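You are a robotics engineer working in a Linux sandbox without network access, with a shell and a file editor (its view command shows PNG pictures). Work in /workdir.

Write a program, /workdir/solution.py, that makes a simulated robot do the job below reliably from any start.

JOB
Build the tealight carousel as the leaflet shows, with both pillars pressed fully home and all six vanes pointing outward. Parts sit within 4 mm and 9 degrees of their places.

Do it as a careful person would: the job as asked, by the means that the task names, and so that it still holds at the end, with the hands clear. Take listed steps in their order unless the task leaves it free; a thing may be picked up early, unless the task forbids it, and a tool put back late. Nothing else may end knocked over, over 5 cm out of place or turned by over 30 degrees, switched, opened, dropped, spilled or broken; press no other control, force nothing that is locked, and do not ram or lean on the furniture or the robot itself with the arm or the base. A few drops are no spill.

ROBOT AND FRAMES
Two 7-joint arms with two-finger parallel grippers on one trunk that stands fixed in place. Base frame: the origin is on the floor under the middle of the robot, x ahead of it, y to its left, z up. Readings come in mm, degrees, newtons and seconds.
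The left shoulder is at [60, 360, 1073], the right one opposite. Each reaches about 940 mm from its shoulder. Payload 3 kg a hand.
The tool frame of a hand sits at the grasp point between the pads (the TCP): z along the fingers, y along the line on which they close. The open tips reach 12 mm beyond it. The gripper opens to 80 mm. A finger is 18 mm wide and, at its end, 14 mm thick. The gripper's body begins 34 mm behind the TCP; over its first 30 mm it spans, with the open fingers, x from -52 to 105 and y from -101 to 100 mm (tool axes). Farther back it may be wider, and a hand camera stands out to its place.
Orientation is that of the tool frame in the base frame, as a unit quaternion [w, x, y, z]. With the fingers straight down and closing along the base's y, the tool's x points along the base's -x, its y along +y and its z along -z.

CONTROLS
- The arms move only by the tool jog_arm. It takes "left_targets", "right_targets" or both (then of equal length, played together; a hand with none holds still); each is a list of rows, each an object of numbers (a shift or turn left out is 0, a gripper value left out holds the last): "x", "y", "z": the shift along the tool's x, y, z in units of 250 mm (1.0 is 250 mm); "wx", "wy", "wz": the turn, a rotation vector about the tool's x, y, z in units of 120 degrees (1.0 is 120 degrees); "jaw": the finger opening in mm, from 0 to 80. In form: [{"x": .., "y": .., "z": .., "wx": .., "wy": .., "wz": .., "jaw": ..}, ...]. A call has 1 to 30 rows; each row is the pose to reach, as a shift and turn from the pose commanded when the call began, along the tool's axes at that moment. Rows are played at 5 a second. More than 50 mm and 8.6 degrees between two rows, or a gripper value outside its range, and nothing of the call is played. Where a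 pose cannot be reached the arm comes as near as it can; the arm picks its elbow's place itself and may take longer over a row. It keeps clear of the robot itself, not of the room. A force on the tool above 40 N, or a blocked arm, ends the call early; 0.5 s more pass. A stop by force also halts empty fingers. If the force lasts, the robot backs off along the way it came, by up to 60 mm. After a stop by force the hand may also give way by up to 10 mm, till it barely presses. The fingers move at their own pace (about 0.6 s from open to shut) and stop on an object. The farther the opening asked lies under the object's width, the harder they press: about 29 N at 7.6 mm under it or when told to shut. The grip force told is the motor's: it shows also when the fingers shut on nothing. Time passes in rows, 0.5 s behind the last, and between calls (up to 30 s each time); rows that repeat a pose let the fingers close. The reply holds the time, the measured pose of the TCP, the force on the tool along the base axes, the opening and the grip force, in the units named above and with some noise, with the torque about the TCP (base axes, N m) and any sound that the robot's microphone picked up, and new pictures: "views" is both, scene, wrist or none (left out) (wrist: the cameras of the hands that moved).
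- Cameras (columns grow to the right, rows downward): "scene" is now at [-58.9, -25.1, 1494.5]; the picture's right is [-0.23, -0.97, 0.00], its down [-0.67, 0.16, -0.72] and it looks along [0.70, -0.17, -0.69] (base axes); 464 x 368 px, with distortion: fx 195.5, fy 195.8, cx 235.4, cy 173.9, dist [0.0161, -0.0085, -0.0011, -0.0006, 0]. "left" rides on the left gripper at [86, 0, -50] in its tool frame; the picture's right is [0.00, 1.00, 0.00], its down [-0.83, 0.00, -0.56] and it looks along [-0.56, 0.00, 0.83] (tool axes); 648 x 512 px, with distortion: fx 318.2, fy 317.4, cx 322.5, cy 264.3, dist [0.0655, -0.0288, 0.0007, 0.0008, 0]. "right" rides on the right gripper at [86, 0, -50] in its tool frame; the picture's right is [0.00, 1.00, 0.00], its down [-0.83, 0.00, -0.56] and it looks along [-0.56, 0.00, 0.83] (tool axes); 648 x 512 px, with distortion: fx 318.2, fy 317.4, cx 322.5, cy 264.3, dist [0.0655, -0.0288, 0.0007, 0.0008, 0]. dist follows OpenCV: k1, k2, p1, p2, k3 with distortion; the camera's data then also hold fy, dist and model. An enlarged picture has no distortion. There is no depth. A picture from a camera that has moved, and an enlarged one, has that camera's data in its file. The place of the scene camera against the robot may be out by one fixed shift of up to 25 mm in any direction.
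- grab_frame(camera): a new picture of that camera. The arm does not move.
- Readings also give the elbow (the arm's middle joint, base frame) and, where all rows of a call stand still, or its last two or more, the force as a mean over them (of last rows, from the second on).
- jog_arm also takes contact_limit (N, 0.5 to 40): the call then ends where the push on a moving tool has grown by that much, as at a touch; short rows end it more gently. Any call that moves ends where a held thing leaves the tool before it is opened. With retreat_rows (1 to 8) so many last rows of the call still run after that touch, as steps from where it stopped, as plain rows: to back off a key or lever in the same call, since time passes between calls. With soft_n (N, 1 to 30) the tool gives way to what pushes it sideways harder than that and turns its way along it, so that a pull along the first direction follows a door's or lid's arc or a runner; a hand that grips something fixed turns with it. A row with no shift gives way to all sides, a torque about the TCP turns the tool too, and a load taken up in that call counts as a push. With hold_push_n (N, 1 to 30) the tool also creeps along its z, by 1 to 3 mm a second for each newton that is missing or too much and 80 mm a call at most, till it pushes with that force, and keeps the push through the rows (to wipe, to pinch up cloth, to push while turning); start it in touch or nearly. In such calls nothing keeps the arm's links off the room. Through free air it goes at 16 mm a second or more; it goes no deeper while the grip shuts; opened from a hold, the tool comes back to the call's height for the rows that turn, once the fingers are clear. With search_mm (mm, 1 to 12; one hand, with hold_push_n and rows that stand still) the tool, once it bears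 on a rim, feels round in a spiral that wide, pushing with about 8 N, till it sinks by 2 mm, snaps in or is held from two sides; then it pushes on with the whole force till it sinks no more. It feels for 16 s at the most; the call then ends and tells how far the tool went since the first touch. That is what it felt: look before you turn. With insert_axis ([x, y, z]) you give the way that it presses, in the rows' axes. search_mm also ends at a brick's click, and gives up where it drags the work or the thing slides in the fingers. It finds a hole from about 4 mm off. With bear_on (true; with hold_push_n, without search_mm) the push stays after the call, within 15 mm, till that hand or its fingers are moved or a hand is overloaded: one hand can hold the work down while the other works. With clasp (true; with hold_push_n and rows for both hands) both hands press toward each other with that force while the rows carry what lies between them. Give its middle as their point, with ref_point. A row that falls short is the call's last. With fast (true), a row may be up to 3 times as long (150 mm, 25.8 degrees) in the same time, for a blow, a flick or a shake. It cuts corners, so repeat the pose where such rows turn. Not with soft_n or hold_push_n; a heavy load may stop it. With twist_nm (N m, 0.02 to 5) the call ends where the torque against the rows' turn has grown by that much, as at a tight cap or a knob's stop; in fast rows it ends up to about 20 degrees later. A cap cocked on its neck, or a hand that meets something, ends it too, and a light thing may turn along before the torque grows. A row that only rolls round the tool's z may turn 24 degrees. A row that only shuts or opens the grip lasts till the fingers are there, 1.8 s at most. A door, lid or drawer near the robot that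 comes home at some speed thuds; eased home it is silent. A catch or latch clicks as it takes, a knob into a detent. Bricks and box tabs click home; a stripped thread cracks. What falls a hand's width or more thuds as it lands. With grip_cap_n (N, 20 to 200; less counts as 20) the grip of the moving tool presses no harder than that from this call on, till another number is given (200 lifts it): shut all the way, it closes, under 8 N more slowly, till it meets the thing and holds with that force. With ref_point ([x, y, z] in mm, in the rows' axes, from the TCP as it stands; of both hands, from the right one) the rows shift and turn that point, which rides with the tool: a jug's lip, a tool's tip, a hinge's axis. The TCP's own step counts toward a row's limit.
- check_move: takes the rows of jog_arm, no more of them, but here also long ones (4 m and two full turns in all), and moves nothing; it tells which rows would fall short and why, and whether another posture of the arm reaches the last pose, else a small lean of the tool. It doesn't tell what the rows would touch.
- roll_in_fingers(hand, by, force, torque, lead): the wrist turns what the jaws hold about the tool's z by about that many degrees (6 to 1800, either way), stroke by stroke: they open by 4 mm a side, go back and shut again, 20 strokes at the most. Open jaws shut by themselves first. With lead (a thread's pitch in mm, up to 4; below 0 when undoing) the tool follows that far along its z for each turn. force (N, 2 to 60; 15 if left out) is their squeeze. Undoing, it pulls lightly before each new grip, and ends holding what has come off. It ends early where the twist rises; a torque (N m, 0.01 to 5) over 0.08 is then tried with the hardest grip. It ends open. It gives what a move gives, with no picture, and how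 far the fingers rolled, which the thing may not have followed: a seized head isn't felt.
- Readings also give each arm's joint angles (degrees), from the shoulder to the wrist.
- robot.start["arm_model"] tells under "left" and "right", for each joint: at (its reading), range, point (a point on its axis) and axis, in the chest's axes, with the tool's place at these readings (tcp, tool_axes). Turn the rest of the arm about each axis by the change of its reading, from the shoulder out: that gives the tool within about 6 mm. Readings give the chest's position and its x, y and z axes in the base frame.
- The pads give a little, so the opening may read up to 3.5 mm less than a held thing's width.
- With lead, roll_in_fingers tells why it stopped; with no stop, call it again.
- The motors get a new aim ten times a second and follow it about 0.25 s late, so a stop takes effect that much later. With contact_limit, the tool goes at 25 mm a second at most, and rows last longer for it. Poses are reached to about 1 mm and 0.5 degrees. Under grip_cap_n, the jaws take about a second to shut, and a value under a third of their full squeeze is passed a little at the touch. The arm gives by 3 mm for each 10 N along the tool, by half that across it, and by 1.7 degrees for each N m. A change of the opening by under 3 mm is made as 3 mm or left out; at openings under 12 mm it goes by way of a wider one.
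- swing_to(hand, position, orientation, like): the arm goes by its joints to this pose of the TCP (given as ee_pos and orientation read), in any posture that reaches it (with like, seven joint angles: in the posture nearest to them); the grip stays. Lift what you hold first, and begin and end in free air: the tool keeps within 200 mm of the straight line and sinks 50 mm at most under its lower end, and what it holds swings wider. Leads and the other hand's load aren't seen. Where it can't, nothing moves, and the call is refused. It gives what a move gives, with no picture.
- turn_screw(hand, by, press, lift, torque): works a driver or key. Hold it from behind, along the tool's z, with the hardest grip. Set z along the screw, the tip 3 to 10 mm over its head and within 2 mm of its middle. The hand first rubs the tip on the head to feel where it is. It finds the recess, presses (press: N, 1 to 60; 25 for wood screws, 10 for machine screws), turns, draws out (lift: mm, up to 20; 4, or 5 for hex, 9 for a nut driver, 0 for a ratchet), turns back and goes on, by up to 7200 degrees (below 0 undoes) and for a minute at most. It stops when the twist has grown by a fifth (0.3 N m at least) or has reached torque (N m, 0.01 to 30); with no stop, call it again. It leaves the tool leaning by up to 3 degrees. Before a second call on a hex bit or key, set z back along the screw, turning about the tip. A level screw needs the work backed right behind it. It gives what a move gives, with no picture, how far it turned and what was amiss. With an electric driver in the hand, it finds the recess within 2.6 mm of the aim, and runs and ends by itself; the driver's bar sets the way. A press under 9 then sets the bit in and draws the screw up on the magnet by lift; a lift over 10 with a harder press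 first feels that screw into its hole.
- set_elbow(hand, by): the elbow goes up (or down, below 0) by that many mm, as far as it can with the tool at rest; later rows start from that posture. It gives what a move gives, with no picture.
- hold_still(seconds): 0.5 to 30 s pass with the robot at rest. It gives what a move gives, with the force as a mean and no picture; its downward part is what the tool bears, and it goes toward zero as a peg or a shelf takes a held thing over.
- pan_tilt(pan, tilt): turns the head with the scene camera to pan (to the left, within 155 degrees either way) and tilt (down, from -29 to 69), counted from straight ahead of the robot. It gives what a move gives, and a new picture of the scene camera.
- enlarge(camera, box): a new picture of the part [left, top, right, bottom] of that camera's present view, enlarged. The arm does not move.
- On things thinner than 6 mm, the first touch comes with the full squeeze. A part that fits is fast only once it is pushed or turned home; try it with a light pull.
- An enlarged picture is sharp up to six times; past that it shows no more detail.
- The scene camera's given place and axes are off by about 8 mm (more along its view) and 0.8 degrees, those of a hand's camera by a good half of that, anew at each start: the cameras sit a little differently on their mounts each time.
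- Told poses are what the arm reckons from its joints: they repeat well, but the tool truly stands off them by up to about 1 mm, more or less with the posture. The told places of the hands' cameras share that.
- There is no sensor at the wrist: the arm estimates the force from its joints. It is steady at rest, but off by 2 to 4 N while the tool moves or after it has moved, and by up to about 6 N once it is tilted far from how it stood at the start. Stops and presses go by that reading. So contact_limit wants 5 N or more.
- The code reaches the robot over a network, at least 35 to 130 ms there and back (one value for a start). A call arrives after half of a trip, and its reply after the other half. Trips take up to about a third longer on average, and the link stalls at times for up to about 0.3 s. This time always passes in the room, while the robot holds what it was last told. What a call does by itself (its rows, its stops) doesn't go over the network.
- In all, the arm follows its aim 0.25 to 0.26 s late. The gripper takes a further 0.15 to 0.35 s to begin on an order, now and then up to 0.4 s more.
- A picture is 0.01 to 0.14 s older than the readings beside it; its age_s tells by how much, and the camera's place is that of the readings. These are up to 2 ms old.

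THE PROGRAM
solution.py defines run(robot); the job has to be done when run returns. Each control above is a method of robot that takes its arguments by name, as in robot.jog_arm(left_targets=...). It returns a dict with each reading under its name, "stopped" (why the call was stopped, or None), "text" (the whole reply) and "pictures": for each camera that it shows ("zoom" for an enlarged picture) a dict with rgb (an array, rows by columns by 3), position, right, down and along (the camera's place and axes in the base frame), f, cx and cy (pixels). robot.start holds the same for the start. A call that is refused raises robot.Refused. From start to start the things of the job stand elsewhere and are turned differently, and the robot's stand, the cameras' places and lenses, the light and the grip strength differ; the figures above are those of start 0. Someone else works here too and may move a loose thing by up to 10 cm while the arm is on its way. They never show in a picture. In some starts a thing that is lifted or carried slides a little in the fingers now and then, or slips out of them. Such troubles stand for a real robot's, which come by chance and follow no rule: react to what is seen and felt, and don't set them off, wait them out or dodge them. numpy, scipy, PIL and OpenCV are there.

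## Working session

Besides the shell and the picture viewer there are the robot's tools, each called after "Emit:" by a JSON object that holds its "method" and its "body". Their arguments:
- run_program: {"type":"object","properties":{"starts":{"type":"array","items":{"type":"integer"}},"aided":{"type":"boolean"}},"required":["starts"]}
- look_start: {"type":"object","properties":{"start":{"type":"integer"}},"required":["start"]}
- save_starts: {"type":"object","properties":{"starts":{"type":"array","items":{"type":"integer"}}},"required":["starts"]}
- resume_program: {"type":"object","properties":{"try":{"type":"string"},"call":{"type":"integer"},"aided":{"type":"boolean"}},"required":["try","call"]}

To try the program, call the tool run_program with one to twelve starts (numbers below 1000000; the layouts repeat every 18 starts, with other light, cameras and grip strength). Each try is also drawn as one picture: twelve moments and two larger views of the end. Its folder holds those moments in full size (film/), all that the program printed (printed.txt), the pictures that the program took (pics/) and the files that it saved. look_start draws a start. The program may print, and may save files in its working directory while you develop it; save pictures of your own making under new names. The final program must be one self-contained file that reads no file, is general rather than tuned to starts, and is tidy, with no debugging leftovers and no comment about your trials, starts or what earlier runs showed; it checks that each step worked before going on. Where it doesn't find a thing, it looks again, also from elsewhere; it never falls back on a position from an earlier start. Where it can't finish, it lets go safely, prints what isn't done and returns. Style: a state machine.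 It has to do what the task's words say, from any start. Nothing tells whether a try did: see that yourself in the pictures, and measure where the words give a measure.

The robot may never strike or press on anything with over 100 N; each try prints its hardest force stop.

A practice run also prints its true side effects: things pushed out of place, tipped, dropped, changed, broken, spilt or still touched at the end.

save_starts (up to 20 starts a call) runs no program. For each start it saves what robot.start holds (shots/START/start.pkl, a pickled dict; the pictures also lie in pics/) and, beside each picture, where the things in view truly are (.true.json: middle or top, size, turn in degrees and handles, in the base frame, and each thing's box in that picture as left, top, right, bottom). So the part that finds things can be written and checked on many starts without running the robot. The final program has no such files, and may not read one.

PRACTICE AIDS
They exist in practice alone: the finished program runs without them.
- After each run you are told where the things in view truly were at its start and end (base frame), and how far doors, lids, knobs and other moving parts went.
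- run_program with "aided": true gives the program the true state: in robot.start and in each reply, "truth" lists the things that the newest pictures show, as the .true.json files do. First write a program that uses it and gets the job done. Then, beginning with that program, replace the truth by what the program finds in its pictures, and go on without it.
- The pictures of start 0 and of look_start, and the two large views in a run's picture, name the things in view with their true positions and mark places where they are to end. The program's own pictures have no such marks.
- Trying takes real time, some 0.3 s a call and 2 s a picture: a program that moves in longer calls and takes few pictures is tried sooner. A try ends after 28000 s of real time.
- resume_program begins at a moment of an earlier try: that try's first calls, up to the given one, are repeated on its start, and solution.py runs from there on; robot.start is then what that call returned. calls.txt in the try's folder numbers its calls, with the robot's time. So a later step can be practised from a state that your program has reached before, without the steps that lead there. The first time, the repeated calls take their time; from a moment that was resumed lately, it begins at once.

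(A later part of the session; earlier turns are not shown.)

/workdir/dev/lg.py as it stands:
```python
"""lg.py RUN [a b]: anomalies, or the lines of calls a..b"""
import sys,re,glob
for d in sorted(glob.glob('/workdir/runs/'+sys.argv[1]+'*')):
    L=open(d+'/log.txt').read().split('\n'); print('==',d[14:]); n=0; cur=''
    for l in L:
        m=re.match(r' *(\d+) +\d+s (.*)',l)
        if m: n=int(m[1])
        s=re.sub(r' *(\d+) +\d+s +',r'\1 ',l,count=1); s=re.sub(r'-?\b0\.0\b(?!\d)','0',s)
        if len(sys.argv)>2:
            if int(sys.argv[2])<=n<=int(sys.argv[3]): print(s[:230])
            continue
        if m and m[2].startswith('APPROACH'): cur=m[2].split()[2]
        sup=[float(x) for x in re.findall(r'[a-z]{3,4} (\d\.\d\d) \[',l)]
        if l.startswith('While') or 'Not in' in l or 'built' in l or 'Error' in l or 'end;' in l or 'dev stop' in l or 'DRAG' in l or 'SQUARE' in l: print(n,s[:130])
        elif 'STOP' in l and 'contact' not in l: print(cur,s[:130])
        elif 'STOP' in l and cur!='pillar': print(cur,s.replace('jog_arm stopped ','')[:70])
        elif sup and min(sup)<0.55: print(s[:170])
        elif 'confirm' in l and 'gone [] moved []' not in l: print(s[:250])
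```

```bash
cd /workdir; wc -l src/*.py; python3 dev/lg.py 037_start66 330 440 | cut -c1-220 | head -150
```

```text
   220 src/a_geometry.py
   242 src/b_parts.py
   224 src/c_vision.py
   207 src/d_search.py
   112 src/e_arm.py
   318 src/f_cell.py
   511 src/g_planner.py
   341 src/h_stock.py
   414 src/i_machine.py
  2589 total
== 037_start66
330 sag right tool [-1.5 1.1 -0.8 0 -0.5 -0.1] there [-0.1 1.0 -0.8]
333 sag left tool [-2.5 -0.3 -1.7 -0.2 -0.1 0.2] there [-1.5 -0.6 -0.8]
335 m045 base 0.87 [-0.1 0.5 0 0 0 0.1] | pill 0.94 [-0.3 0 0.1 0 0.2 0] misfit [1.0 42.4 0.5] drift [0.3 0.1 0.1]
339 m046 base 0.84 [0.2 -0.3 0 0 0 -0.1] | pill 0.93 [0 0 0 0 0 0] misfit [0.8 21.8 0.1] drift [0.4 0 0.1]
343 m047 base 0.84 [0.1 0.1 0 0 0 0] | pill 0.93 [0 0 0 0 0 0] misfit [0.7 21.8 0.1] drift [0.5 0.1 0.2]
344 slide right off [0.1 0.5 5.5 0.2 -0.3 -0.1] F [-0.3 1.5 1.0] [0.2 1.0 10.3]
346 slide right off [0 0 -5.3 -0.4 0.6 0] F [0.6 0.8 2.4] [0.8 2.6 0.2]
349 m048 base 0.80 [-0.2 0.1 0 0 0 -0.2] | pill 0.94 [-0.8 -0.7 -0.1 -0.4 0.4 -0.2] misfit [0.1 4.5 0.3] drift [0.4 0.4 0]
349 PRESS 
353 sag right tool [-2.1 1.1 -0.7 -0.2 -0.5 0] there [-0.1 0.5 -0.7]
355 SOUND jog_arm heard: snap
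356 slide right off [-0.9 -0.1 -21.8 -0.6 0.8 0] F [-1.4 -0.2 31.4] [0.8 3.2 0.3]
358 sag left tool [0.3 4.4 -1.7 -0.6 0.1 -0.7] there [-2.0 1.9 0]
360 m049 base 0.70 [0.2 0.1 0 0 0 -0.1] | pill 0.95 [-0.4 -0.4 -0.7 -0.2 -0.4 0] misfit [0.8 -0.7 0.5] drift [-0.4 -0.6 -0.3]
360 APPROACH right pillar cost 0.2 at [690.1 25.5 890.6] tilt 0 w 19.0 skew [0 0 0] part tilt 0
365 m050 pill 0.85 [0.3 -0.1 0.1 0.1 -0.1 0.2] drift 
370 m051 pill 0.85 [0.2 0 0.3 0.1 0.4 0] drift 
370 INSERT right cost 0.1 opening 17.6
374 sag right tool [-2.0 1.0 0.4 -0.2 -0.5 -0.1] there [-0.6 0.6 0.4]
376 LEG left 12 apart 35 [20.4 24.2 -7.0 103.1 -37.5 35.0 25.6] [58.5 57.9 -27.7 78.3 -52.3 8.0 45.3] off [-8.6 -2.8 12.4 -1.5 -17.3 5.6 8.0] [-1.9 1.1 0.4 0.1 -0.1 -0.3]
379 sag left tool [-0.9 -0.4 -1.2 -0.3 -0.1 -0.1] there [-0.7 -1.1 -0.5]
381 m052 base 0.83 [-0.2 0 0.2 0 0 -0.2] | pill 0.93 [-0.3 0 0.5 0 0.1 0] misfit [0.6 42.5 0.3] drift [-0.1 0.1 -0.1]
385 m053 base 0.83 [-0.2 0.1 0.2 0 0 -0.1] | pill 0.92 [-0.1 0 -0.2 0 0.1 0] misfit [1.1 22.0 0.2] drift [-0.1 0.1 -0.1]
389 m054 base 0.83 [0.1 -0.2 0.1 0 0 0] | pill 0.93 [0 0 0 0 0 0] misfit [0.6 21.8 0.2] drift [-0.1 0 0]
390 slide right off [0.3 0.8 5.3 -0.2 -0.1 0.2] F [0.3 2.1 2.0] [-0.6 2.6 11.6]
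392 slide right off [-0.1 -0.1 -5.8 0 0 0] F [-0.6 2.5 2.7] [0 0.8 0.3]
395 m055 base 0.82 [0 0 0.1 0 0 0.1] | pill 0.95 [-0.4 -0.3 0.2 0 0.1 0.2] misfit [0.1 4.6 0.2] drift [-0.1 0 0]
395 PRESS 
399 sag right tool [-2.1 0.5 1.2 -0.1 -0.5 0] there [-0.2 0.2 1.2]
401 SOUND jog_arm heard: snap
402 slide right off [-1.9 -1.5 -20.3 -0.2 0.9 0.1] F [-1.2 1.3 26.5] [-1.7 2.1 -0.3]
404 sag left tool [-0.9 -0.6 -1.5 -0.3 -0.2 0] there [-0.5 -1.2 -0.7]
406 mend right [1.0 0.9 -2.1]
406 m056 base 0.85 [0.5 0.5 0.2 0 0 -0.1] | pill 0.93 [0.4 0.6 -1.6 0 -0.1 0.2] misfit [0.2 0 0.1] drift [0.3 0.4 -0.1]
406 APPROACH right vane cost 3.9 at [560.0 -304.1 754.9] tilt 2 w 12.8 skew [5.9 0 2.8] part tilt 83
412 m057 vane 0.96 [0 0.2 0.3 0.2 -0.1 -0.1] drift 
417 m058 vane 0.94 [-0.4 0.5 -2.1 3.4 0 -0.2] drift 
While in state 'route': there is no way on for the vane.
417 RECOVER 
418 m059 vane 0.94 [0.7 0.1 -0.6 0.2 0.1 0.2] drift 
418 SURVEY 
432 LEG left 12 apart 32 [13.4 27.7 9.2 85.8 -5.9 59.0 -76.1] [9.8 29.1 3.8 85.3 -3.9 50.8 -173.5] off [-13.5 1.7 17.3 -0.7 -11.6 1.5 6.5] [-0.2 -0.4 -0.1 0.3 0.2 0.2]
440 LEG right 5 apart 33 [10.4 5.1 -14.3 115.5 1.5 59.5 -14.5] [-3.9 32.8 -1.3 76.4 0.8 70.8 18.6] off [12.7 1.4 -17.7 -0.4 10.4 0.9 -5.4] [-0.2 -0.3 0.5 0.1 0.1 0.1]
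```

```bash
cd /workdir; cat src/g_planner.py
```

```text
# ---------------------------------------------------------------------------------------------------------------------
# Planning: grasps, and the way of a part from where it lies to its seat
# ---------------------------------------------------------------------------------------------------------------------

PLAY, BACK_OFF, LIFT, DRAG_LIFT = 12.0, 55.0, 40.0, 15.0
STOP_COST, SWAP_COST, TIGHT, AWKWARD, BLOCKED = 2.5, 3.5, 4.0, 10.0, 100.0
MOST_TWIST = 30.0
# The search for a grasp goes by chance, and may miss a narrow one.
SECOND_SEARCHES = 6


class Grasps:
    """The ways to hold a shape: tool poses in its frame, each of which stands for its copies turned by the spins.

    The rests are the poses in which the shape can be put down without rolling off or toppling.
    """

    def __init__(self, shape, spins, *fans):
        poses, widths, costs = (np.concatenate(column) for column in zip(*fans))
        hands = hand_solids(poses, widths + 2)
        beyond_pads = [1, 2, *range(4, len(hands.halves))]
        hands = Solids(hands.poses[:, beyond_pads], hands.halves[beyond_pads], hands.roundings[beyond_pads])
        fits = clearances(hands, shape.solids).min(1) > 2
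        self.shape, self.spins, self.rests = shape, spins, [] if shape is TURNTABLE else shape.usual
        self.poses, self.widths, self.costs = poses[fits], widths[fits], costs[fits]

    def every(self, spins):
        return (spins @ self.poses[:, None]).reshape(-1, 4, 4)

    def beside(self, grip, width, spins):
        """The cost of each grasp in each spin for a second hand, while the first holds the shape by the grip."""
        tools = self.every(spins)
        costs = np.full(len(tools), np.inf)
        apart = angle(tools[:, :3, 2], grip[:3, 2])
        keep = apart > 65
        hands = hand_solids(tools[keep], np.repeat(self.widths, len(spins))[keep] + PLAY)
        gaps = clearances(hands, hand_solids(grip, width + PLAY), 20.0)
        costs[keep] = crowding(gaps - 4, 0) + np.square((apart[keep] - 115) / 60)
        return costs.reshape(len(self.poses), -1)

    def swaps(self):
        spins = self.spins[::max(1, len(self.spins) // 8)]
        return np.array([self.beside(grip, width, spins).min(1) for grip, width in zip(self.poses, self.widths)])

    def tables(self):
        """For each rest and grasp, the cost of holding the shape while it lies so on an empty table."""
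        table = Solids(shift([(0, 0, -50.0)]), np.array([[999, 999, 50.0]]), np.zeros(1))
        costs = np.zeros((len(self.rests), len(self.poses)))
        for row, rest in zip(costs, self.rests):
            tools = rest @ self.every(self.spins)
            gaps = clearances(hand_solids(tools, np.repeat(self.widths, len(self.spins)) + PLAY), table)
            holding = np.where(slant(tools) < 50, crowding(gaps, 1.5) + slant(tools) / 90, np.inf)
            row[:] = holding.reshape(len(row), -1).min(1)
        return costs


def fan(point, closing, ahead, width, pitches, cost=0.0, depth=3.5):
    """Grasps with the pads' point at this depth on the given point, pitched about the line on which they close."""
    upright = frame(np.cross(closing, ahead), closing, ahead, point)
    poses = ((upright @ about(Y, np.array(pitches, float)) @ shift(-depth * Z))[:, None] @ EITHER_END).reshape(-1, 4, 4)
    return poses, np.full(len(poses), float(width)), np.full(len(poses), cost)


def round_fan(height, width, pitches, cost=0.0, depth=3.5):
    return fan(height * Z, Y, -Z, width, pitches, cost, depth)


def stem_fan(x, up, pitches, cost):
    return fan((x, 0, 6.4 + up), Y, -up * Z, 6.5, pitches, cost, 6.5)


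ALL_ROUND, EITHER_END = about(Z, np.arange(0, 360, 15.0)), about(Z, np.array([0, 180.0]))
GRASPS = {grasps.shape: grasps for grasps in (
    Grasps(TEALIGHT, ALL_ROUND,
           round_fan(12, 38, (0, 10, 20, 30), 0.2, 8), round_fan(13.5, 38, (20, 30, 40), 0.5, 8),
           round_fan(8.5, 38, range(0, 46, 15), 0, 6), round_fan(6, 38, range(75, 181, 15), 0.3, 7)),
    Grasps(TURNTABLE, ALL_ROUND,
           round_fan(192, 5.6, range(0, 91, 15)), round_fan(150, 5.6, range(45, 121, 25), 0.3),
           round_fan(100, 14, range(45, 121, 25), 0.3)),
    Grasps(TREE, ALL_ROUND,
           round_fan(34, 21, range(0, 91, 10), 0, 7), round_fan(18.5, 26.8, range(30, 121, 15), 0.1, 6)),
    Grasps(PILLAR, ALL_ROUND,
           round_fan(124, 19, range(0, 91, 15)), round_fan(95, 16, range(45, 121, 25), 0.4),
           round_fan(45, 16, range(60, 121, 30), 0.6)),
    Grasps(BEAM, np.concatenate([EITHER_END, EITHER_END @ shift(BEAM_TOP * Z) @ about(X, 180.0)]),
           fan((37, 0, 7.5), Y, -Z, 21.6, range(-20, 21, 10), 0, 7.5),
           *(fan((x, 0, 7.5), Y, -Z, 21.6, (-10, 0, 10), cost, 7.5) for x, cost in ((30, 0.1), (45, 0.2))),
           *(fan((x, 2, 5), Z, -Y, 10, (-20, 0, 20), 0.3, 6) for x in (37, -37))),
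    Grasps(FINIAL, ALL_ROUND,
           round_fan(9.5, 18, range(0, 46, 10), 0, 6), round_fan(8.5, 18, range(55, 136, 20), 0.2, 7.5)),
    Grasps(HUB, ALL_ROUND,
           round_fan(26, 16, range(0, 41, 10), 0, 5), round_fan(9, 58, range(0, 181, 20), 0.5, 6)),
    Grasps(VANE, HERE[None],
           stem_fan(4, 1, range(-45, 46, 15), 0.15), stem_fan(9, 1, range(-45, 46, 15), 0.05),
           stem_fan(13.5, 1, range(-30, 31, 15), 0), stem_fan(13, -1, range(-30, 31, 15), 0.2),
           *(fan((18, 0.5 * side, 6.4), Z, -side * Y, 12.8, range(-45, 46, 15), 0.1, 7.5) for side in (1, -1)),
           *(fan(carry(BLADE, (x, 0, 0))[0], BLADE[:3, 2], -X, 1.8, pitches, 0.5)
             for x, pitches in ((72, range(-90, 91, 15)), (56, (-90, -75, -60, 60, 75, 90))))))}

# Points within the flat parts, over which a fingertip can bear on them.
DRAG_SPOTS = {TEALIGHT: circle(9, 7, corners=8), HUB: circle(16, 8, corners=8),
              BEAM: [(x, 0, 5) for x in (-30, -15, 15, 30)], VANE: [(x, 0, 6.25) for x in (42, 50, 60, 70)]}


def crowding(gaps, least):
    """A cost for small gaps; a gap under the least one blocks the way."""
    lack = np.maximum(least - gaps, 0).sum(-1)
    return np.maximum(np.exp(-np.maximum(gaps, least) / 2.5) - 0.04, 0).sum(-1) + 2 * lack + BLOCKED * (lack > 0)


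class Pick(namedtuple("Pick", "cost hand part approach grip width opening posture")):
    """The tool's poses in the part's frame as the fingers come round it and once they are shut."""

    @property
    def skew(self):
        """The roll, the pitch and the twist by which the part turns into line."""
        return np.abs(rotvec(inverse(self.grip) @ self.approach))


Move = namedtuple("Move", "cost pose posture")
Swap = namedtuple("Swap", "cost grip width giver taker")
Drag = namedtuple("Drag", "cost touch pull")


def no_pick(part):
    return Pick(np.inf, None, part, *[None] * 5)


def least_cost(held):
    return min(costs.min() for costs in held.values())


def backed(tools, by=BACK_OFF):
    return tools @ shift(np.multiply.outer(by, -Z))


def about_pads(rotvecs):
    return shift(7 * Z) @ turn(rotvecs) @ shift(-7 * Z)


def raised(poses, by=LIFT):
    return shift(np.multiply.outer(by, Z)) @ poses


def slant(tools):
    return angle(tools[..., :3, 2], -Z)


def span(widths, rolls, twists):
    """The opening that goes round a thing of this width which lies askew between the pads."""
    rolls, twists = np.radians(np.abs(rolls)), np.radians(np.abs(twists))
    return np.minimum((widths + PLAY + 18 * np.sin(twists) + 22 * np.sin(rolls)) / np.cos(twists), 80) - PLAY


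def fingertips_on(points, turns):
    """Tool poses, turned like this, in which the shut fingers touch the points with their lowest spot."""
    tips = carry(turns, [(side * x, y, z) for x, z in PAD_EDGE for side in (-1, 1) for y in (-9, 9)])
    weights = np.exp(tips[..., 2:].min(1, keepdims=True) - tips[..., 2:])
    return shift(points - (weights * tips).sum(1) / weights.sum(1)) @ turns


class Planner:
    def __init__(self, cell):
        self.cell, self.failures, self.last_costs = cell, [], {}

    def worth_a_try(self, hand, tools):
        palm = carry(tools, list(itertools.product((-20, 20), (-101, 101), (-34, -200))))
        return hand.arm.may_reach(tools) & (palm[..., 2].min(1) > self.cell.top - 20)

    def reach(self, hand, tools, widths, but=(), lift=LIFT):
        """The cost of working at each tool pose, with its ways in and out, and the arm's postures there."""
        postures, usable = np.zeros((len(tools), 7)), self.worth_a_try(hand, tools)
        if usable.any():
            postures[usable], usable[usable.copy()] = hand.arm.solve(tools[usable])
        costs = np.where(usable, 0.6 * hand.arm.strain(postures), np.inf)
        bodies = self.cell.at_rest(*but)
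        others = joined([body.solids for body in bodies])
        least = np.repeat([-2.5 if self.cell.may_be_brushed(body) else 1.0 for body in bodies],
                          [len(body.shape.lumps) for body in bodies])
        gaps = np.full((len(tools), len(least)), 99.0)
        ways = [(tools, PLAY, 0), (backed(tools, 18), PLAY, 0), (backed(tools, BACK_OFF), PLAY, 3),
                (raised(tools, lift / 2), PLAY, 0), (raised(tools, lift), PLAY, 1), (tools, 0, -1.5)]
        for i, (way, play, margin) in enumerate(ways):
            k = np.flatnonzero(np.isfinite(costs))
            if len(k):
                movers = hand_solids(way[k], widths[k] + play)
                if i % 2 == 0:
                    moved, reached = hand.arm.solve(way[k], postures[k], 6 if i else 0)
                    costs[k[~reached]] = np.inf
                    movers = joined([movers, hand.arm.solids(moved)])
                gaps[k] = np.minimum(gaps[k], clearances(movers, others, 12.0) - margin)
                costs[(gaps < least - 15).any(1)] = np.inf
        return costs + crowding(gaps, least), postures

    def follow(self, hand, postures, way, opening, part):
        """The cost of going on from each posture through its tool poses of the way, in touch with the part."""
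        others, costs = joined([body.solids for body in self.cell.at_rest(part)]), 0
        for tools in way:
            postures, reached = hand.arm.solve(tools, postures)
            gaps = clearances(hand.solids(postures, opening), others)
            costs += np.where(reached & (gaps.min(1) > 0.5), hand.arm.strain(postures) + crowding(gaps, 0), np.inf)
        return costs / len(way)

    def seat_costs(self, hand, goals, grips, widths, lift):
        """For each grip and goal pose of the part, the cost of setting it there and the arm's posture."""
        tools = (goals @ grips[:, None]).reshape(-1, 4, 4)
        costs, postures = self.reach(hand, tools, np.repeat(widths, len(goals)), lift=lift)
        costs += np.where(widths < 3, 6, 0).repeat(len(goals)) + slant(tools) / 90
        return costs.reshape(len(grips), -1), postures.reshape(len(grips), -1, 7)

    def outlook(self, shape, goal, lift):
        """The cost of the way on to the goal: for each hand and grasp, and for each rest on the table."""
        grasps, cell = GRASPS[shape], self.cell
        direct = {hand: self.seat_costs(hand, goal @ grasps.spins, grasps.poses, grasps.widths, lift)[0].min(1)
                  for hand in cell.hands}
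        held, tables = dict(direct), grasps.tables
        for _ in range(4):
            lying = (tables + grasps.costs + np.minimum(*held.values())).min(1, initial=np.inf)
            for hand in cell.hands:
                held[hand] = np.min([direct[hand], STOP_COST + (tables + lying[:, None]).min(0, initial=np.inf),
                                     SWAP_COST + (grasps.swaps + grasps.costs + held[cell.other(hand)]).min(1)], 0)
        return held, lying

    def pick(self, hand, part, onward):
        """The best way for the hand to pick the part up, given the cost of the onward way with each grasp.

        In a tight spot the grasp is varied by a spin about the part's axis, a pitch and a lesser depth, and the hand
        may come with a roll and a twist against it, for the part turns into line as the fingers shut.
        """
        grasps = GRASPS[part.shape]
        plain, racked = grasps.every(grasps.spins), self.cell.stands_in_hole(part)
        is_round = grasps.spins is ALL_ROUND
        most_roll = 14 if racked else 40 if part.shape is TREE else 22
        limits = np.array([8 * is_round, 7, 3, most_roll, 0 if racked or is_round else 62])
        scales = 99, 30, 2.2, 8 if racked else 14, 20

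        def rated(index, variations, count, chance=1.0):
            spin, pitch, less, roll, twist = variations.T
            kind = index // len(grasps.spins)
            widths = grasps.widths[kind]
            # A roll lifts one of the pads, which must still get hold of a wide, low part.
            deeper = widths / 2 * np.abs(np.sin(np.radians(roll))) * (part.shape in (TEALIGHT, BEAM, HUB))
            grips = backed(about(Z, spin) @ plain[index] @ about_pads(np.outer(pitch, Y)), np.abs(less) - deeper)
            approaches = grips @ about_pads(np.outer(roll, X) + np.outer(twist, Z))
            tools = part.pose @ approaches
            costs = (grasps.costs + onward)[kind] + np.square(variations / scales).sum(1) + slant(tools) / 90
            costs += STOP_COST * (np.abs(twist) > MOST_TWIST)
            for failed in self.failures:
                costs += 3 * np.exp(-np.square(step_between(failed, tools) / 25).sum(1))
            k = np.flatnonzero((costs < BLOCKED) & self.worth_a_try(hand, tools))
            k = k[np.argsort(costs[k] + RANDOM.exponential(chance, len(k)))[:count]]
            openings = span(widths, roll, twist)
            for by in (0, 12) if variations.any() else ():
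                hands = hand_solids(backed(approaches[k], by), openings[k] + PLAY)
                k = k[clearances(hands, part.shape.solids).min(1) > 1]
            reaching, postures = self.reach(hand, tools[k], openings[k], [part])
            return [(Pick(costs[i] + cost, hand, part, approaches[i], grips[i], widths[i], openings[i], posture),
                     index[i], variations[i]) for i, cost, posture in zip(k, reaching, postures) if cost < np.inf]

        picks = rated(np.arange(len(plain)), np.zeros((len(plain), 5)), 500)
        for margin, chance in ((1.5, 1.0), (AWKWARD, 30.0)):
            if min((pick.cost for pick, _, _ in picks), default=np.inf) < onward.min() + margin:
                break
            variations = RANDOM.uniform(-1, 1, (9000, 5)) * limits
            picks += rated(RANDOM.integers(len(plain), size=len(variations)), variations, 1200, chance)
            for size in (0.5, 0.35, 0.25, 0.15) if picks else ():
                picks = sorted(picks, key=lambda entry: entry[0].cost)[:30]
                index, variations = (np.repeat([entry[i] for entry in picks], 10, 0) for i in (1, 2))
                picks += rated(index, np.clip(variations + RANDOM.normal(size=variations.shape) * size * limits,
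                                              -limits, limits), 300)
        return min((pick for pick, _, _ in picks), key=lambda pick: pick.cost, default=no_pick(part))
< truncated lines 274-283 >
...sts += np.exp(-clearances(hands, others) / 2).sum(1) + np.exp(-clearances(hands, part.solids).min(1))
        return pick._replace(approach=approaches[costs.argmin()])

    def best_pick(self, part, held):
        best = no_pick(part)
        for hand in sorted(held, key=lambda hand: held[hand].min()):
            if held[hand].min() + 1 < best.cost:
                best = min(best, self.pick(hand, part, held[hand]), key=lambda pick: pick.cost)
        return best

    def clearing(self, part):
        """The best way to pick the part up just to put it down elsewhere."""
        tables = GRASPS[part.shape].tables
        onward = tables.min(0, initial=3.0 if len(tables) else BLOCKED)
        return self.best_pick(part, dict.fromkeys(self.cell.hands, onward))

    def in_the_way(self, part, held, bodies, bound=BLOCKED):
        """Those of the bodies without which the part could be picked up at a cost under the bound."""
        cell, now = self.cell, self.cell.parts
        movable = [body for body in bodies if body is not part and not body.seat and GRASPS[body.shape].rests]
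        cell.parts = [body for body in now if body not in movable]
        pick, cell.parts = self.best_pick(part, held), now
        if pick.cost >= bound:
            return []
        hands = hand_solids(backed(part.pose @ pick.approach, np.array([0, 18, BACK_OFF])), pick.opening + PLAY)
        return [body for body in movable if clearances(hands, body.solids).min() < 2]

    def next_pick(self, parts, goals, held):
        """The pick of the part that it would be worst to leave till last, or of one that stands in its way."""
        cell, later = self.cell, {}
        for part in parts if len(parts) > 1 else ():
            key = (part, *origin(part.pose).round(-1))
            if key not in self.last_costs:
                now, cell.parts = cell.parts, [body for body in cell.parts if body is part or body not in parts]
                cell.parts += [Body(part.shape, goal) for goal in goals]
                self.last_costs[key] = min(self.best_pick(part, held).cost, BLOCKED)
                cell.parts = now
            later[part] = self.last_costs[key]
        picks = []
        for part in sorted(parts, key=lambda part: -later.get(part, 0)):
            picks.append((self.best_pick(part, held), later.get(part, 0)))
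            if picks[-1][0].cost < min(picks[-1][1] + 1, BLOCKED):
                break
        pick = min(picks, key=lambda entry: (entry[0].cost >= BLOCKED, entry[0].cost - entry[1]))[0]
        for _ in range(SECOND_SEARCHES):
            if pick.cost >= BLOCKED:
                pick = self.best_pick(pick.part, held)
        if len(parts) == 1 or pick.cost < least_cost(held) + TIGHT:
            return pick
        neighbours = self.in_the_way(pick.part, held, parts, min(pick.cost - 2, BLOCKED))
        return min([pick] + [self.best_pick(part, held) for part in neighbours], key=lambda pick: pick.cost)

    def seating(self, hand, goals, penalties, lift):
        """The best of the goal poses for the hand's load."""
        costs, postures = self.seat_costs(hand, goals, hand.grip[None], np.array([hand.opening]), lift)
        best = (costs[0] + penalties).argmin()
        return Move(costs[0, best] + penalties[best], goals[best], postures[0, best])

    def stop(self, hand, lying, count=1500):
        """The best place to put the hand's load down on the table, within both arms' reach."""
        cell, rests = self.cell, GRASPS[hand.load.shape].rests
        if not rests:
            return Move(np.inf, None, None)
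        which = RANDOM.integers(len(rests), size=count)
        spots = RANDOM.uniform((FRONT, -320, 0), (0, 110, 0), (count, 3)) + origin(cell.fixtures[0].pose)
        poses = shift(spots) @ about(Z, RANDOM.uniform(0, 360, count)) @ np.array(rests)[which]
        gaps, costs = self.room(hand.load, poses)
        costs = np.where(gaps > 8, STOP_COST + lying[which] + costs, np.inf)
        k = np.argsort(costs)[:400]
        tools = raised(poses[k], 3.0) @ hand.grip
        reaching, postures = self.reach(hand, tools, np.full(len(k), hand.opening))
        costs = costs[k] + reaching + slant(tools) / 90
        return Move(costs.min(), poses[k[costs.argmin()]], postures[costs.argmin()])

    def room(self, part, poses):
        """For each pose of the part on the table, its gap to other things and a cost for an unsafe or awkward place."""
        cell = self.cell
        others = joined([body.solids for body in cell.at_rest(part) if body.shape is not BENCH])
        gaps = clearances(part.shape.solids.at(poses), others, 90.0)
        tall = origin(others.poses)[:, 2] > cell.top + 45
        too_far = np.maximum(length(origin(poses) - cell.right.arm.points[0]) - 760, 0)
        to_edge = carry(poses, part.shape.corners)[..., 0].min(1) - cell.fixtures[0].pose[0, 3] - FRONT
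        may_fall = np.where(to_edge > 20, 2 * np.exp(-np.abs(to_edge) / 25), BLOCKED)
        return gaps.min(1), np.exp(-gaps / np.where(tall, 40, 15)).sum(1) + too_far / 25 + may_fall

    def touches(self, hand, part, count=6000):
        """Tool poses with the fingertips on the top of a flat part, their costs and the arm's postures."""
        spots = carry(part.pose, DRAG_SPOTS[part.shape])
        for spot in spots:
            drops = [enter for _, _, enter, leave in lumps_on_rays(spot + 50 * Z, spot[None], [part]) if enter < leave]
            spot[2] += 50 * (1 - np.min(drops))
        spins = about(Z, RANDOM.uniform(0, 360, (2, 4 * count)))
        turns = spins[0] @ about(Y, RANDOM.uniform(0, 55, 4 * count)) @ spins[1] @ DOWNWARD
        found = [np.zeros((0, 4, 4)), np.zeros(0), np.zeros((0, 7))]
        for size in (8, 5, 3, 0):
            tools = fingertips_on(spots[RANDOM.integers(len(spots), size=len(turns))], turns)
            tools = tools[self.worth_a_try(hand, tools)][:count]
            if not len(tools):
                break
            costs, postures = self.reach(hand, raised(tools, 5.0), np.full(len(tools), -PLAY))
            found = [np.concatenate(pair) for pair in zip(found, (tools, costs + slant(tools) / 30, postures))]
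            turns = np.repeat(found[0][np.argsort(found[1])[:30]], 10, 0)
            turns = turn(rotvec(turn(RANDOM.normal(size=(len(turns), 3)) * size) @ turns))
        return found

    def drag(self, part, held):
        """The best way to pull a flat part, with the fingertips on its top, to where it is easier to pick up."""
        cell, start, best = self.cell, part.pose, Drag(np.inf, None, None)
        if part.shape not in DRAG_SPOTS or cell.stands_in_hole(part):
            return best
        # A vane's blade lies aslant, and is apt to skid from under the fingertips.
        toll = STOP_COST + AWKWARD * (part.shape is VANE)
        pulls = about(Z, RANDOM.uniform(0, 360, 900))[:, :3, 0] * (25 + 195 * RANDOM.uniform(0, 1, (900, 1)) ** 2)
        gaps, costs = zip(*(self.room(part, shift(share * pulls) @ start) for share in np.linspace(0, 1, 9)))
        on_table = costs[-1] < BLOCKED
        free = on_table & (np.min(gaps, 0) > min(gaps[0][0], 6) - 1)
        free = free if free.any() else on_table & (np.min(gaps, 0) > min(gaps[0][0], 1) - 1)
        pulls = pulls[free][np.argsort(costs[-1][free] + RANDOM.exponential(8.0, free.sum()))][:40]
        for hand in cell.hands:
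            tools, reaching, postures = self.touches(hand, part)
            k = np.argsort(reaching)[:min(100, (reaching < BLOCKED).sum())]
            for pull in pulls if len(k) else ():
                way = [shift(share * pull) @ tools[k] for share in np.linspace(0, 1, 9)]
                way += [raised(way[-1], DRAG_LIFT), backed(raised(way[-1], DRAG_LIFT), BACK_OFF - DRAG_LIFT)]
                costs = toll + reaching[k] + self.follow(hand, postures[k], way, 0, part) + length(pull) / 150
                if costs.min() < best.cost:
                    i, part.pose = k[costs.argmin()], shift(pull) @ start
                    cost, part.pose = costs.min() + self.best_pick(part, held).cost, start
                    touch = inverse(start) @ tools[i]
                    best = min(best, Drag(cost, Pick(cost, hand, part, touch, touch, 0, 0, postures[i]), pull),
                               key=lambda drag: drag.cost)
        return best

    def swap(self, giver, held, count=2500):
        """The best way to pass the giver's load to the other hand."""
        cell, grasps = self.cell, GRASPS[giver.load.shape]
        taker = cell.other(giver)
        costs = (grasps.beside(giver.grip, giver.opening, grasps.spins) + (grasps.costs + held[taker])[:, None]).ravel()
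        grips, widths = grasps.every(grasps.spins), np.repeat(grasps.widths, len(grasps.spins))
        tools = Rotation.random(4 * count, RANDOM).as_matrix()
        tools = tools[(tools[:, 2, 2] < 0.3) & (tools[:, 1, 2] * giver.side < 0)][:count]
        spots = RANDOM.uniform((-185, -110, 130), (-70, 90, 290), (len(tools), 3)) + origin(cell.fixtures[0].pose)
        tools, turns = shift(spots), tools
        tools[:, :3, :3] = turns
        postures, reached = giver.arm.solve(tools)
        strains = giver.arm.strain(postures) + (spots[:, 2] - cell.top) / 300
        k = np.flatnonzero(reached & (strains < 2.2))
        others = joined([body.solids for body in cell.at_rest()])
        k = k[clearances(giver.solids(postures[k]), others, 25.0).min(1) >= 25]
        tools, postures, strains = tools[k], postures[k], strains[k]
        best = Swap(np.inf, *[None] * 4)
        for i in np.argsort(costs)[:12]:
            if SWAP_COST + costs[i] < best.cost:
                goals = tools @ inverse(giver.grip) @ grips[i]
                taking, reached = taker.arm.solve(goals)
                reached &= goals[:, 1, 2] * taker.side < 0
                totals = np.where(reached, 0.6 * (strains + taker.arm.strain(taking)), np.inf)
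                k = np.argsort(totals)[:40]
                waiting, reached = taker.arm.solve(backed(goals[k]), taking[k])
                leaving, left = giver.arm.solve(backed(tools[k]), postures[k])
                movers = joined([taker.solids(at, widths[i] + PLAY) for at in (taking[k], waiting)]
                                + [giver.solids(leaving, giver.opening + PLAY)])
                gaps = np.min([clearances(movers, others, 25.0).min(1),
                               clearances(taker.arm.solids(taking[k]), giver.solids(postures[k]), 25.0).min(1),
                               clearances(giver.arm.solids(postures[k]), taker.solids(taking[k]), 25.0).min(1)], 0)
                totals = np.where(reached & left & (gaps >= 25), SWAP_COST + costs[i] + totals[k], np.inf)
                j = totals.argmin()
                best = min(best, Swap(totals[j], grips[i], widths[i], postures[k[j]], waiting[j]), key=lambda s: s.cost)
        return best

    def spin(self, part, height, width, degrees):
        """The best way to take the part by its axis, from above at this height, and to turn it by the degrees."""
        pitches, picks = np.repeat([0, -12, 12, -24, 24.0], len(ALL_ROUND)), []
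        grips = np.tile(ALL_ROUND, (5, 1, 1)) @ shift(height * Z) @ DOWNWARD @ about_pads(np.outer(pitches, Y))
        way = [part.pose @ about(Z, so_far) @ grips for so_far in np.linspace(0, degrees, 9)]
        for hand in self.cell.hands:
            costs, postures = self.reach(hand, way[0], np.full(len(grips), width), [part])
            costs += self.follow(hand, postures, way + [backed(way[-1])], width + PLAY, part) + np.square(pitches / 20)
            best = costs.argmin()
            picks.append(Pick(costs[best], hand, part, grips[best], grips[best], width, width, postures[best]))
        return min(picks, key=lambda pick: pick.cost)

    def poke(self, part, point):
        """The best way to set one tip of the shut fingers on this point of the part, from above."""
        pitches = RANDOM.choice([0, -8, 8, -16, 16, -24, 24], 400)
        turns = about(Z, RANDOM.uniform(0, 360, 400)) @ DOWNWARD @ about(Y, pitches)
        grips, picks = fingertips_on(point, turns) @ shift(-4.5 * Y), []
        for hand in self.cell.hands:
            costs, postures = self.reach(hand, part.pose @ grips, np.full(len(grips), -PLAY), [part])
            costs += np.square(pitches / 12)
            best = costs.argmin()
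            picks.append(Pick(costs[best], hand, part, grips[best], grips[best], 0, 0, postures[best]))
        return min(picks, key=lambda pick: pick.cost)

    def vantage(self, hand, points, subject, keep_clear, distance=190.0, count=4000):
        """Postures from which the hand's camera sees the points from low down, crosswise to the other hand's camera.

        The subject doesn't count as hiding them. The other arm must be free to take the postures to keep clear.
        """
        cell, other, centre = self.cell, self.cell.other(hand), points.mean(0)
        distances = distance * RANDOM.uniform(1, 2.3, count)
        sights = about(Z, RANDOM.uniform(-150, 150, count)) @ about(Y, RANDOM.uniform(12, 80, count))
        rolls = RANDOM.uniform(-40, 40, count) + RANDOM.choice([0, 0, 180], count)
        cameras = (shift(centre) @ sights @ frame(Y, Z, X) @ shift(np.outer(-distances, Z)) @ about(Z, rolls)
                   @ about(X, RANDOM.uniform(-18, 0, count)))
        tools = cameras @ inverse(hand.mount)
        tools = tools[hand.arm.may_reach(tools) & ((tools[:, 1, 3] - centre[1]) * hand.side > 50)]
        postures, reached = hand.arm.solve(tools)
        postures = np.concatenate([hand.posture[None], postures[reached]])
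        hands = [other.solids(posture) for posture in (other.posture, *keep_clear)]
        others = joined([body.solids for body in cell.at_rest()] + hands)
        usable = clearances(hand.solids(postures), others, 30.0).min(1) >= 30
        usable[0] = clearances(hand.solids(postures[:1]), joined(hands), 30.0).min() >= 25
        postures, stays = postures[usable], np.flatnonzero(usable) == 0
        cameras = hand.arm.forward(postures) @ hand.mount
        eyes = origin(cameras)
        costs = length(eyes - centre) / 250 + 0.3 * hand.arm.strain(postures) - 0.3 * stays
        for shunned in (unit((origin(other.camera) - centre) * (1, 1, 0)), Z):
            costs += 1.5 * np.square(unit(eyes - centre) @ shunned)
        screens = cell.at_rest(subject) + other.bodies()
        for point in points:
            local = carry(inverse(cameras), point)[:, 0]
            away = local[:, :2] / np.maximum(local[:, 2:], 1)
            outside = (np.abs(away[:, 0]) > 0.85) | (away[:, 1] < -0.7) | (away[:, 1] > 0.35)
            hidden = np.zeros(len(eyes), bool)
            for _, _, enter, leave in lumps_on_rays(point, eyes, screens):
                hidden |= (enter < 1) & (leave > np.maximum(enter, 0.03))
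            costs += np.where(outside, 6, 4 * hidden) / len(points)
        return postures[np.argsort(costs)[:3]]
```

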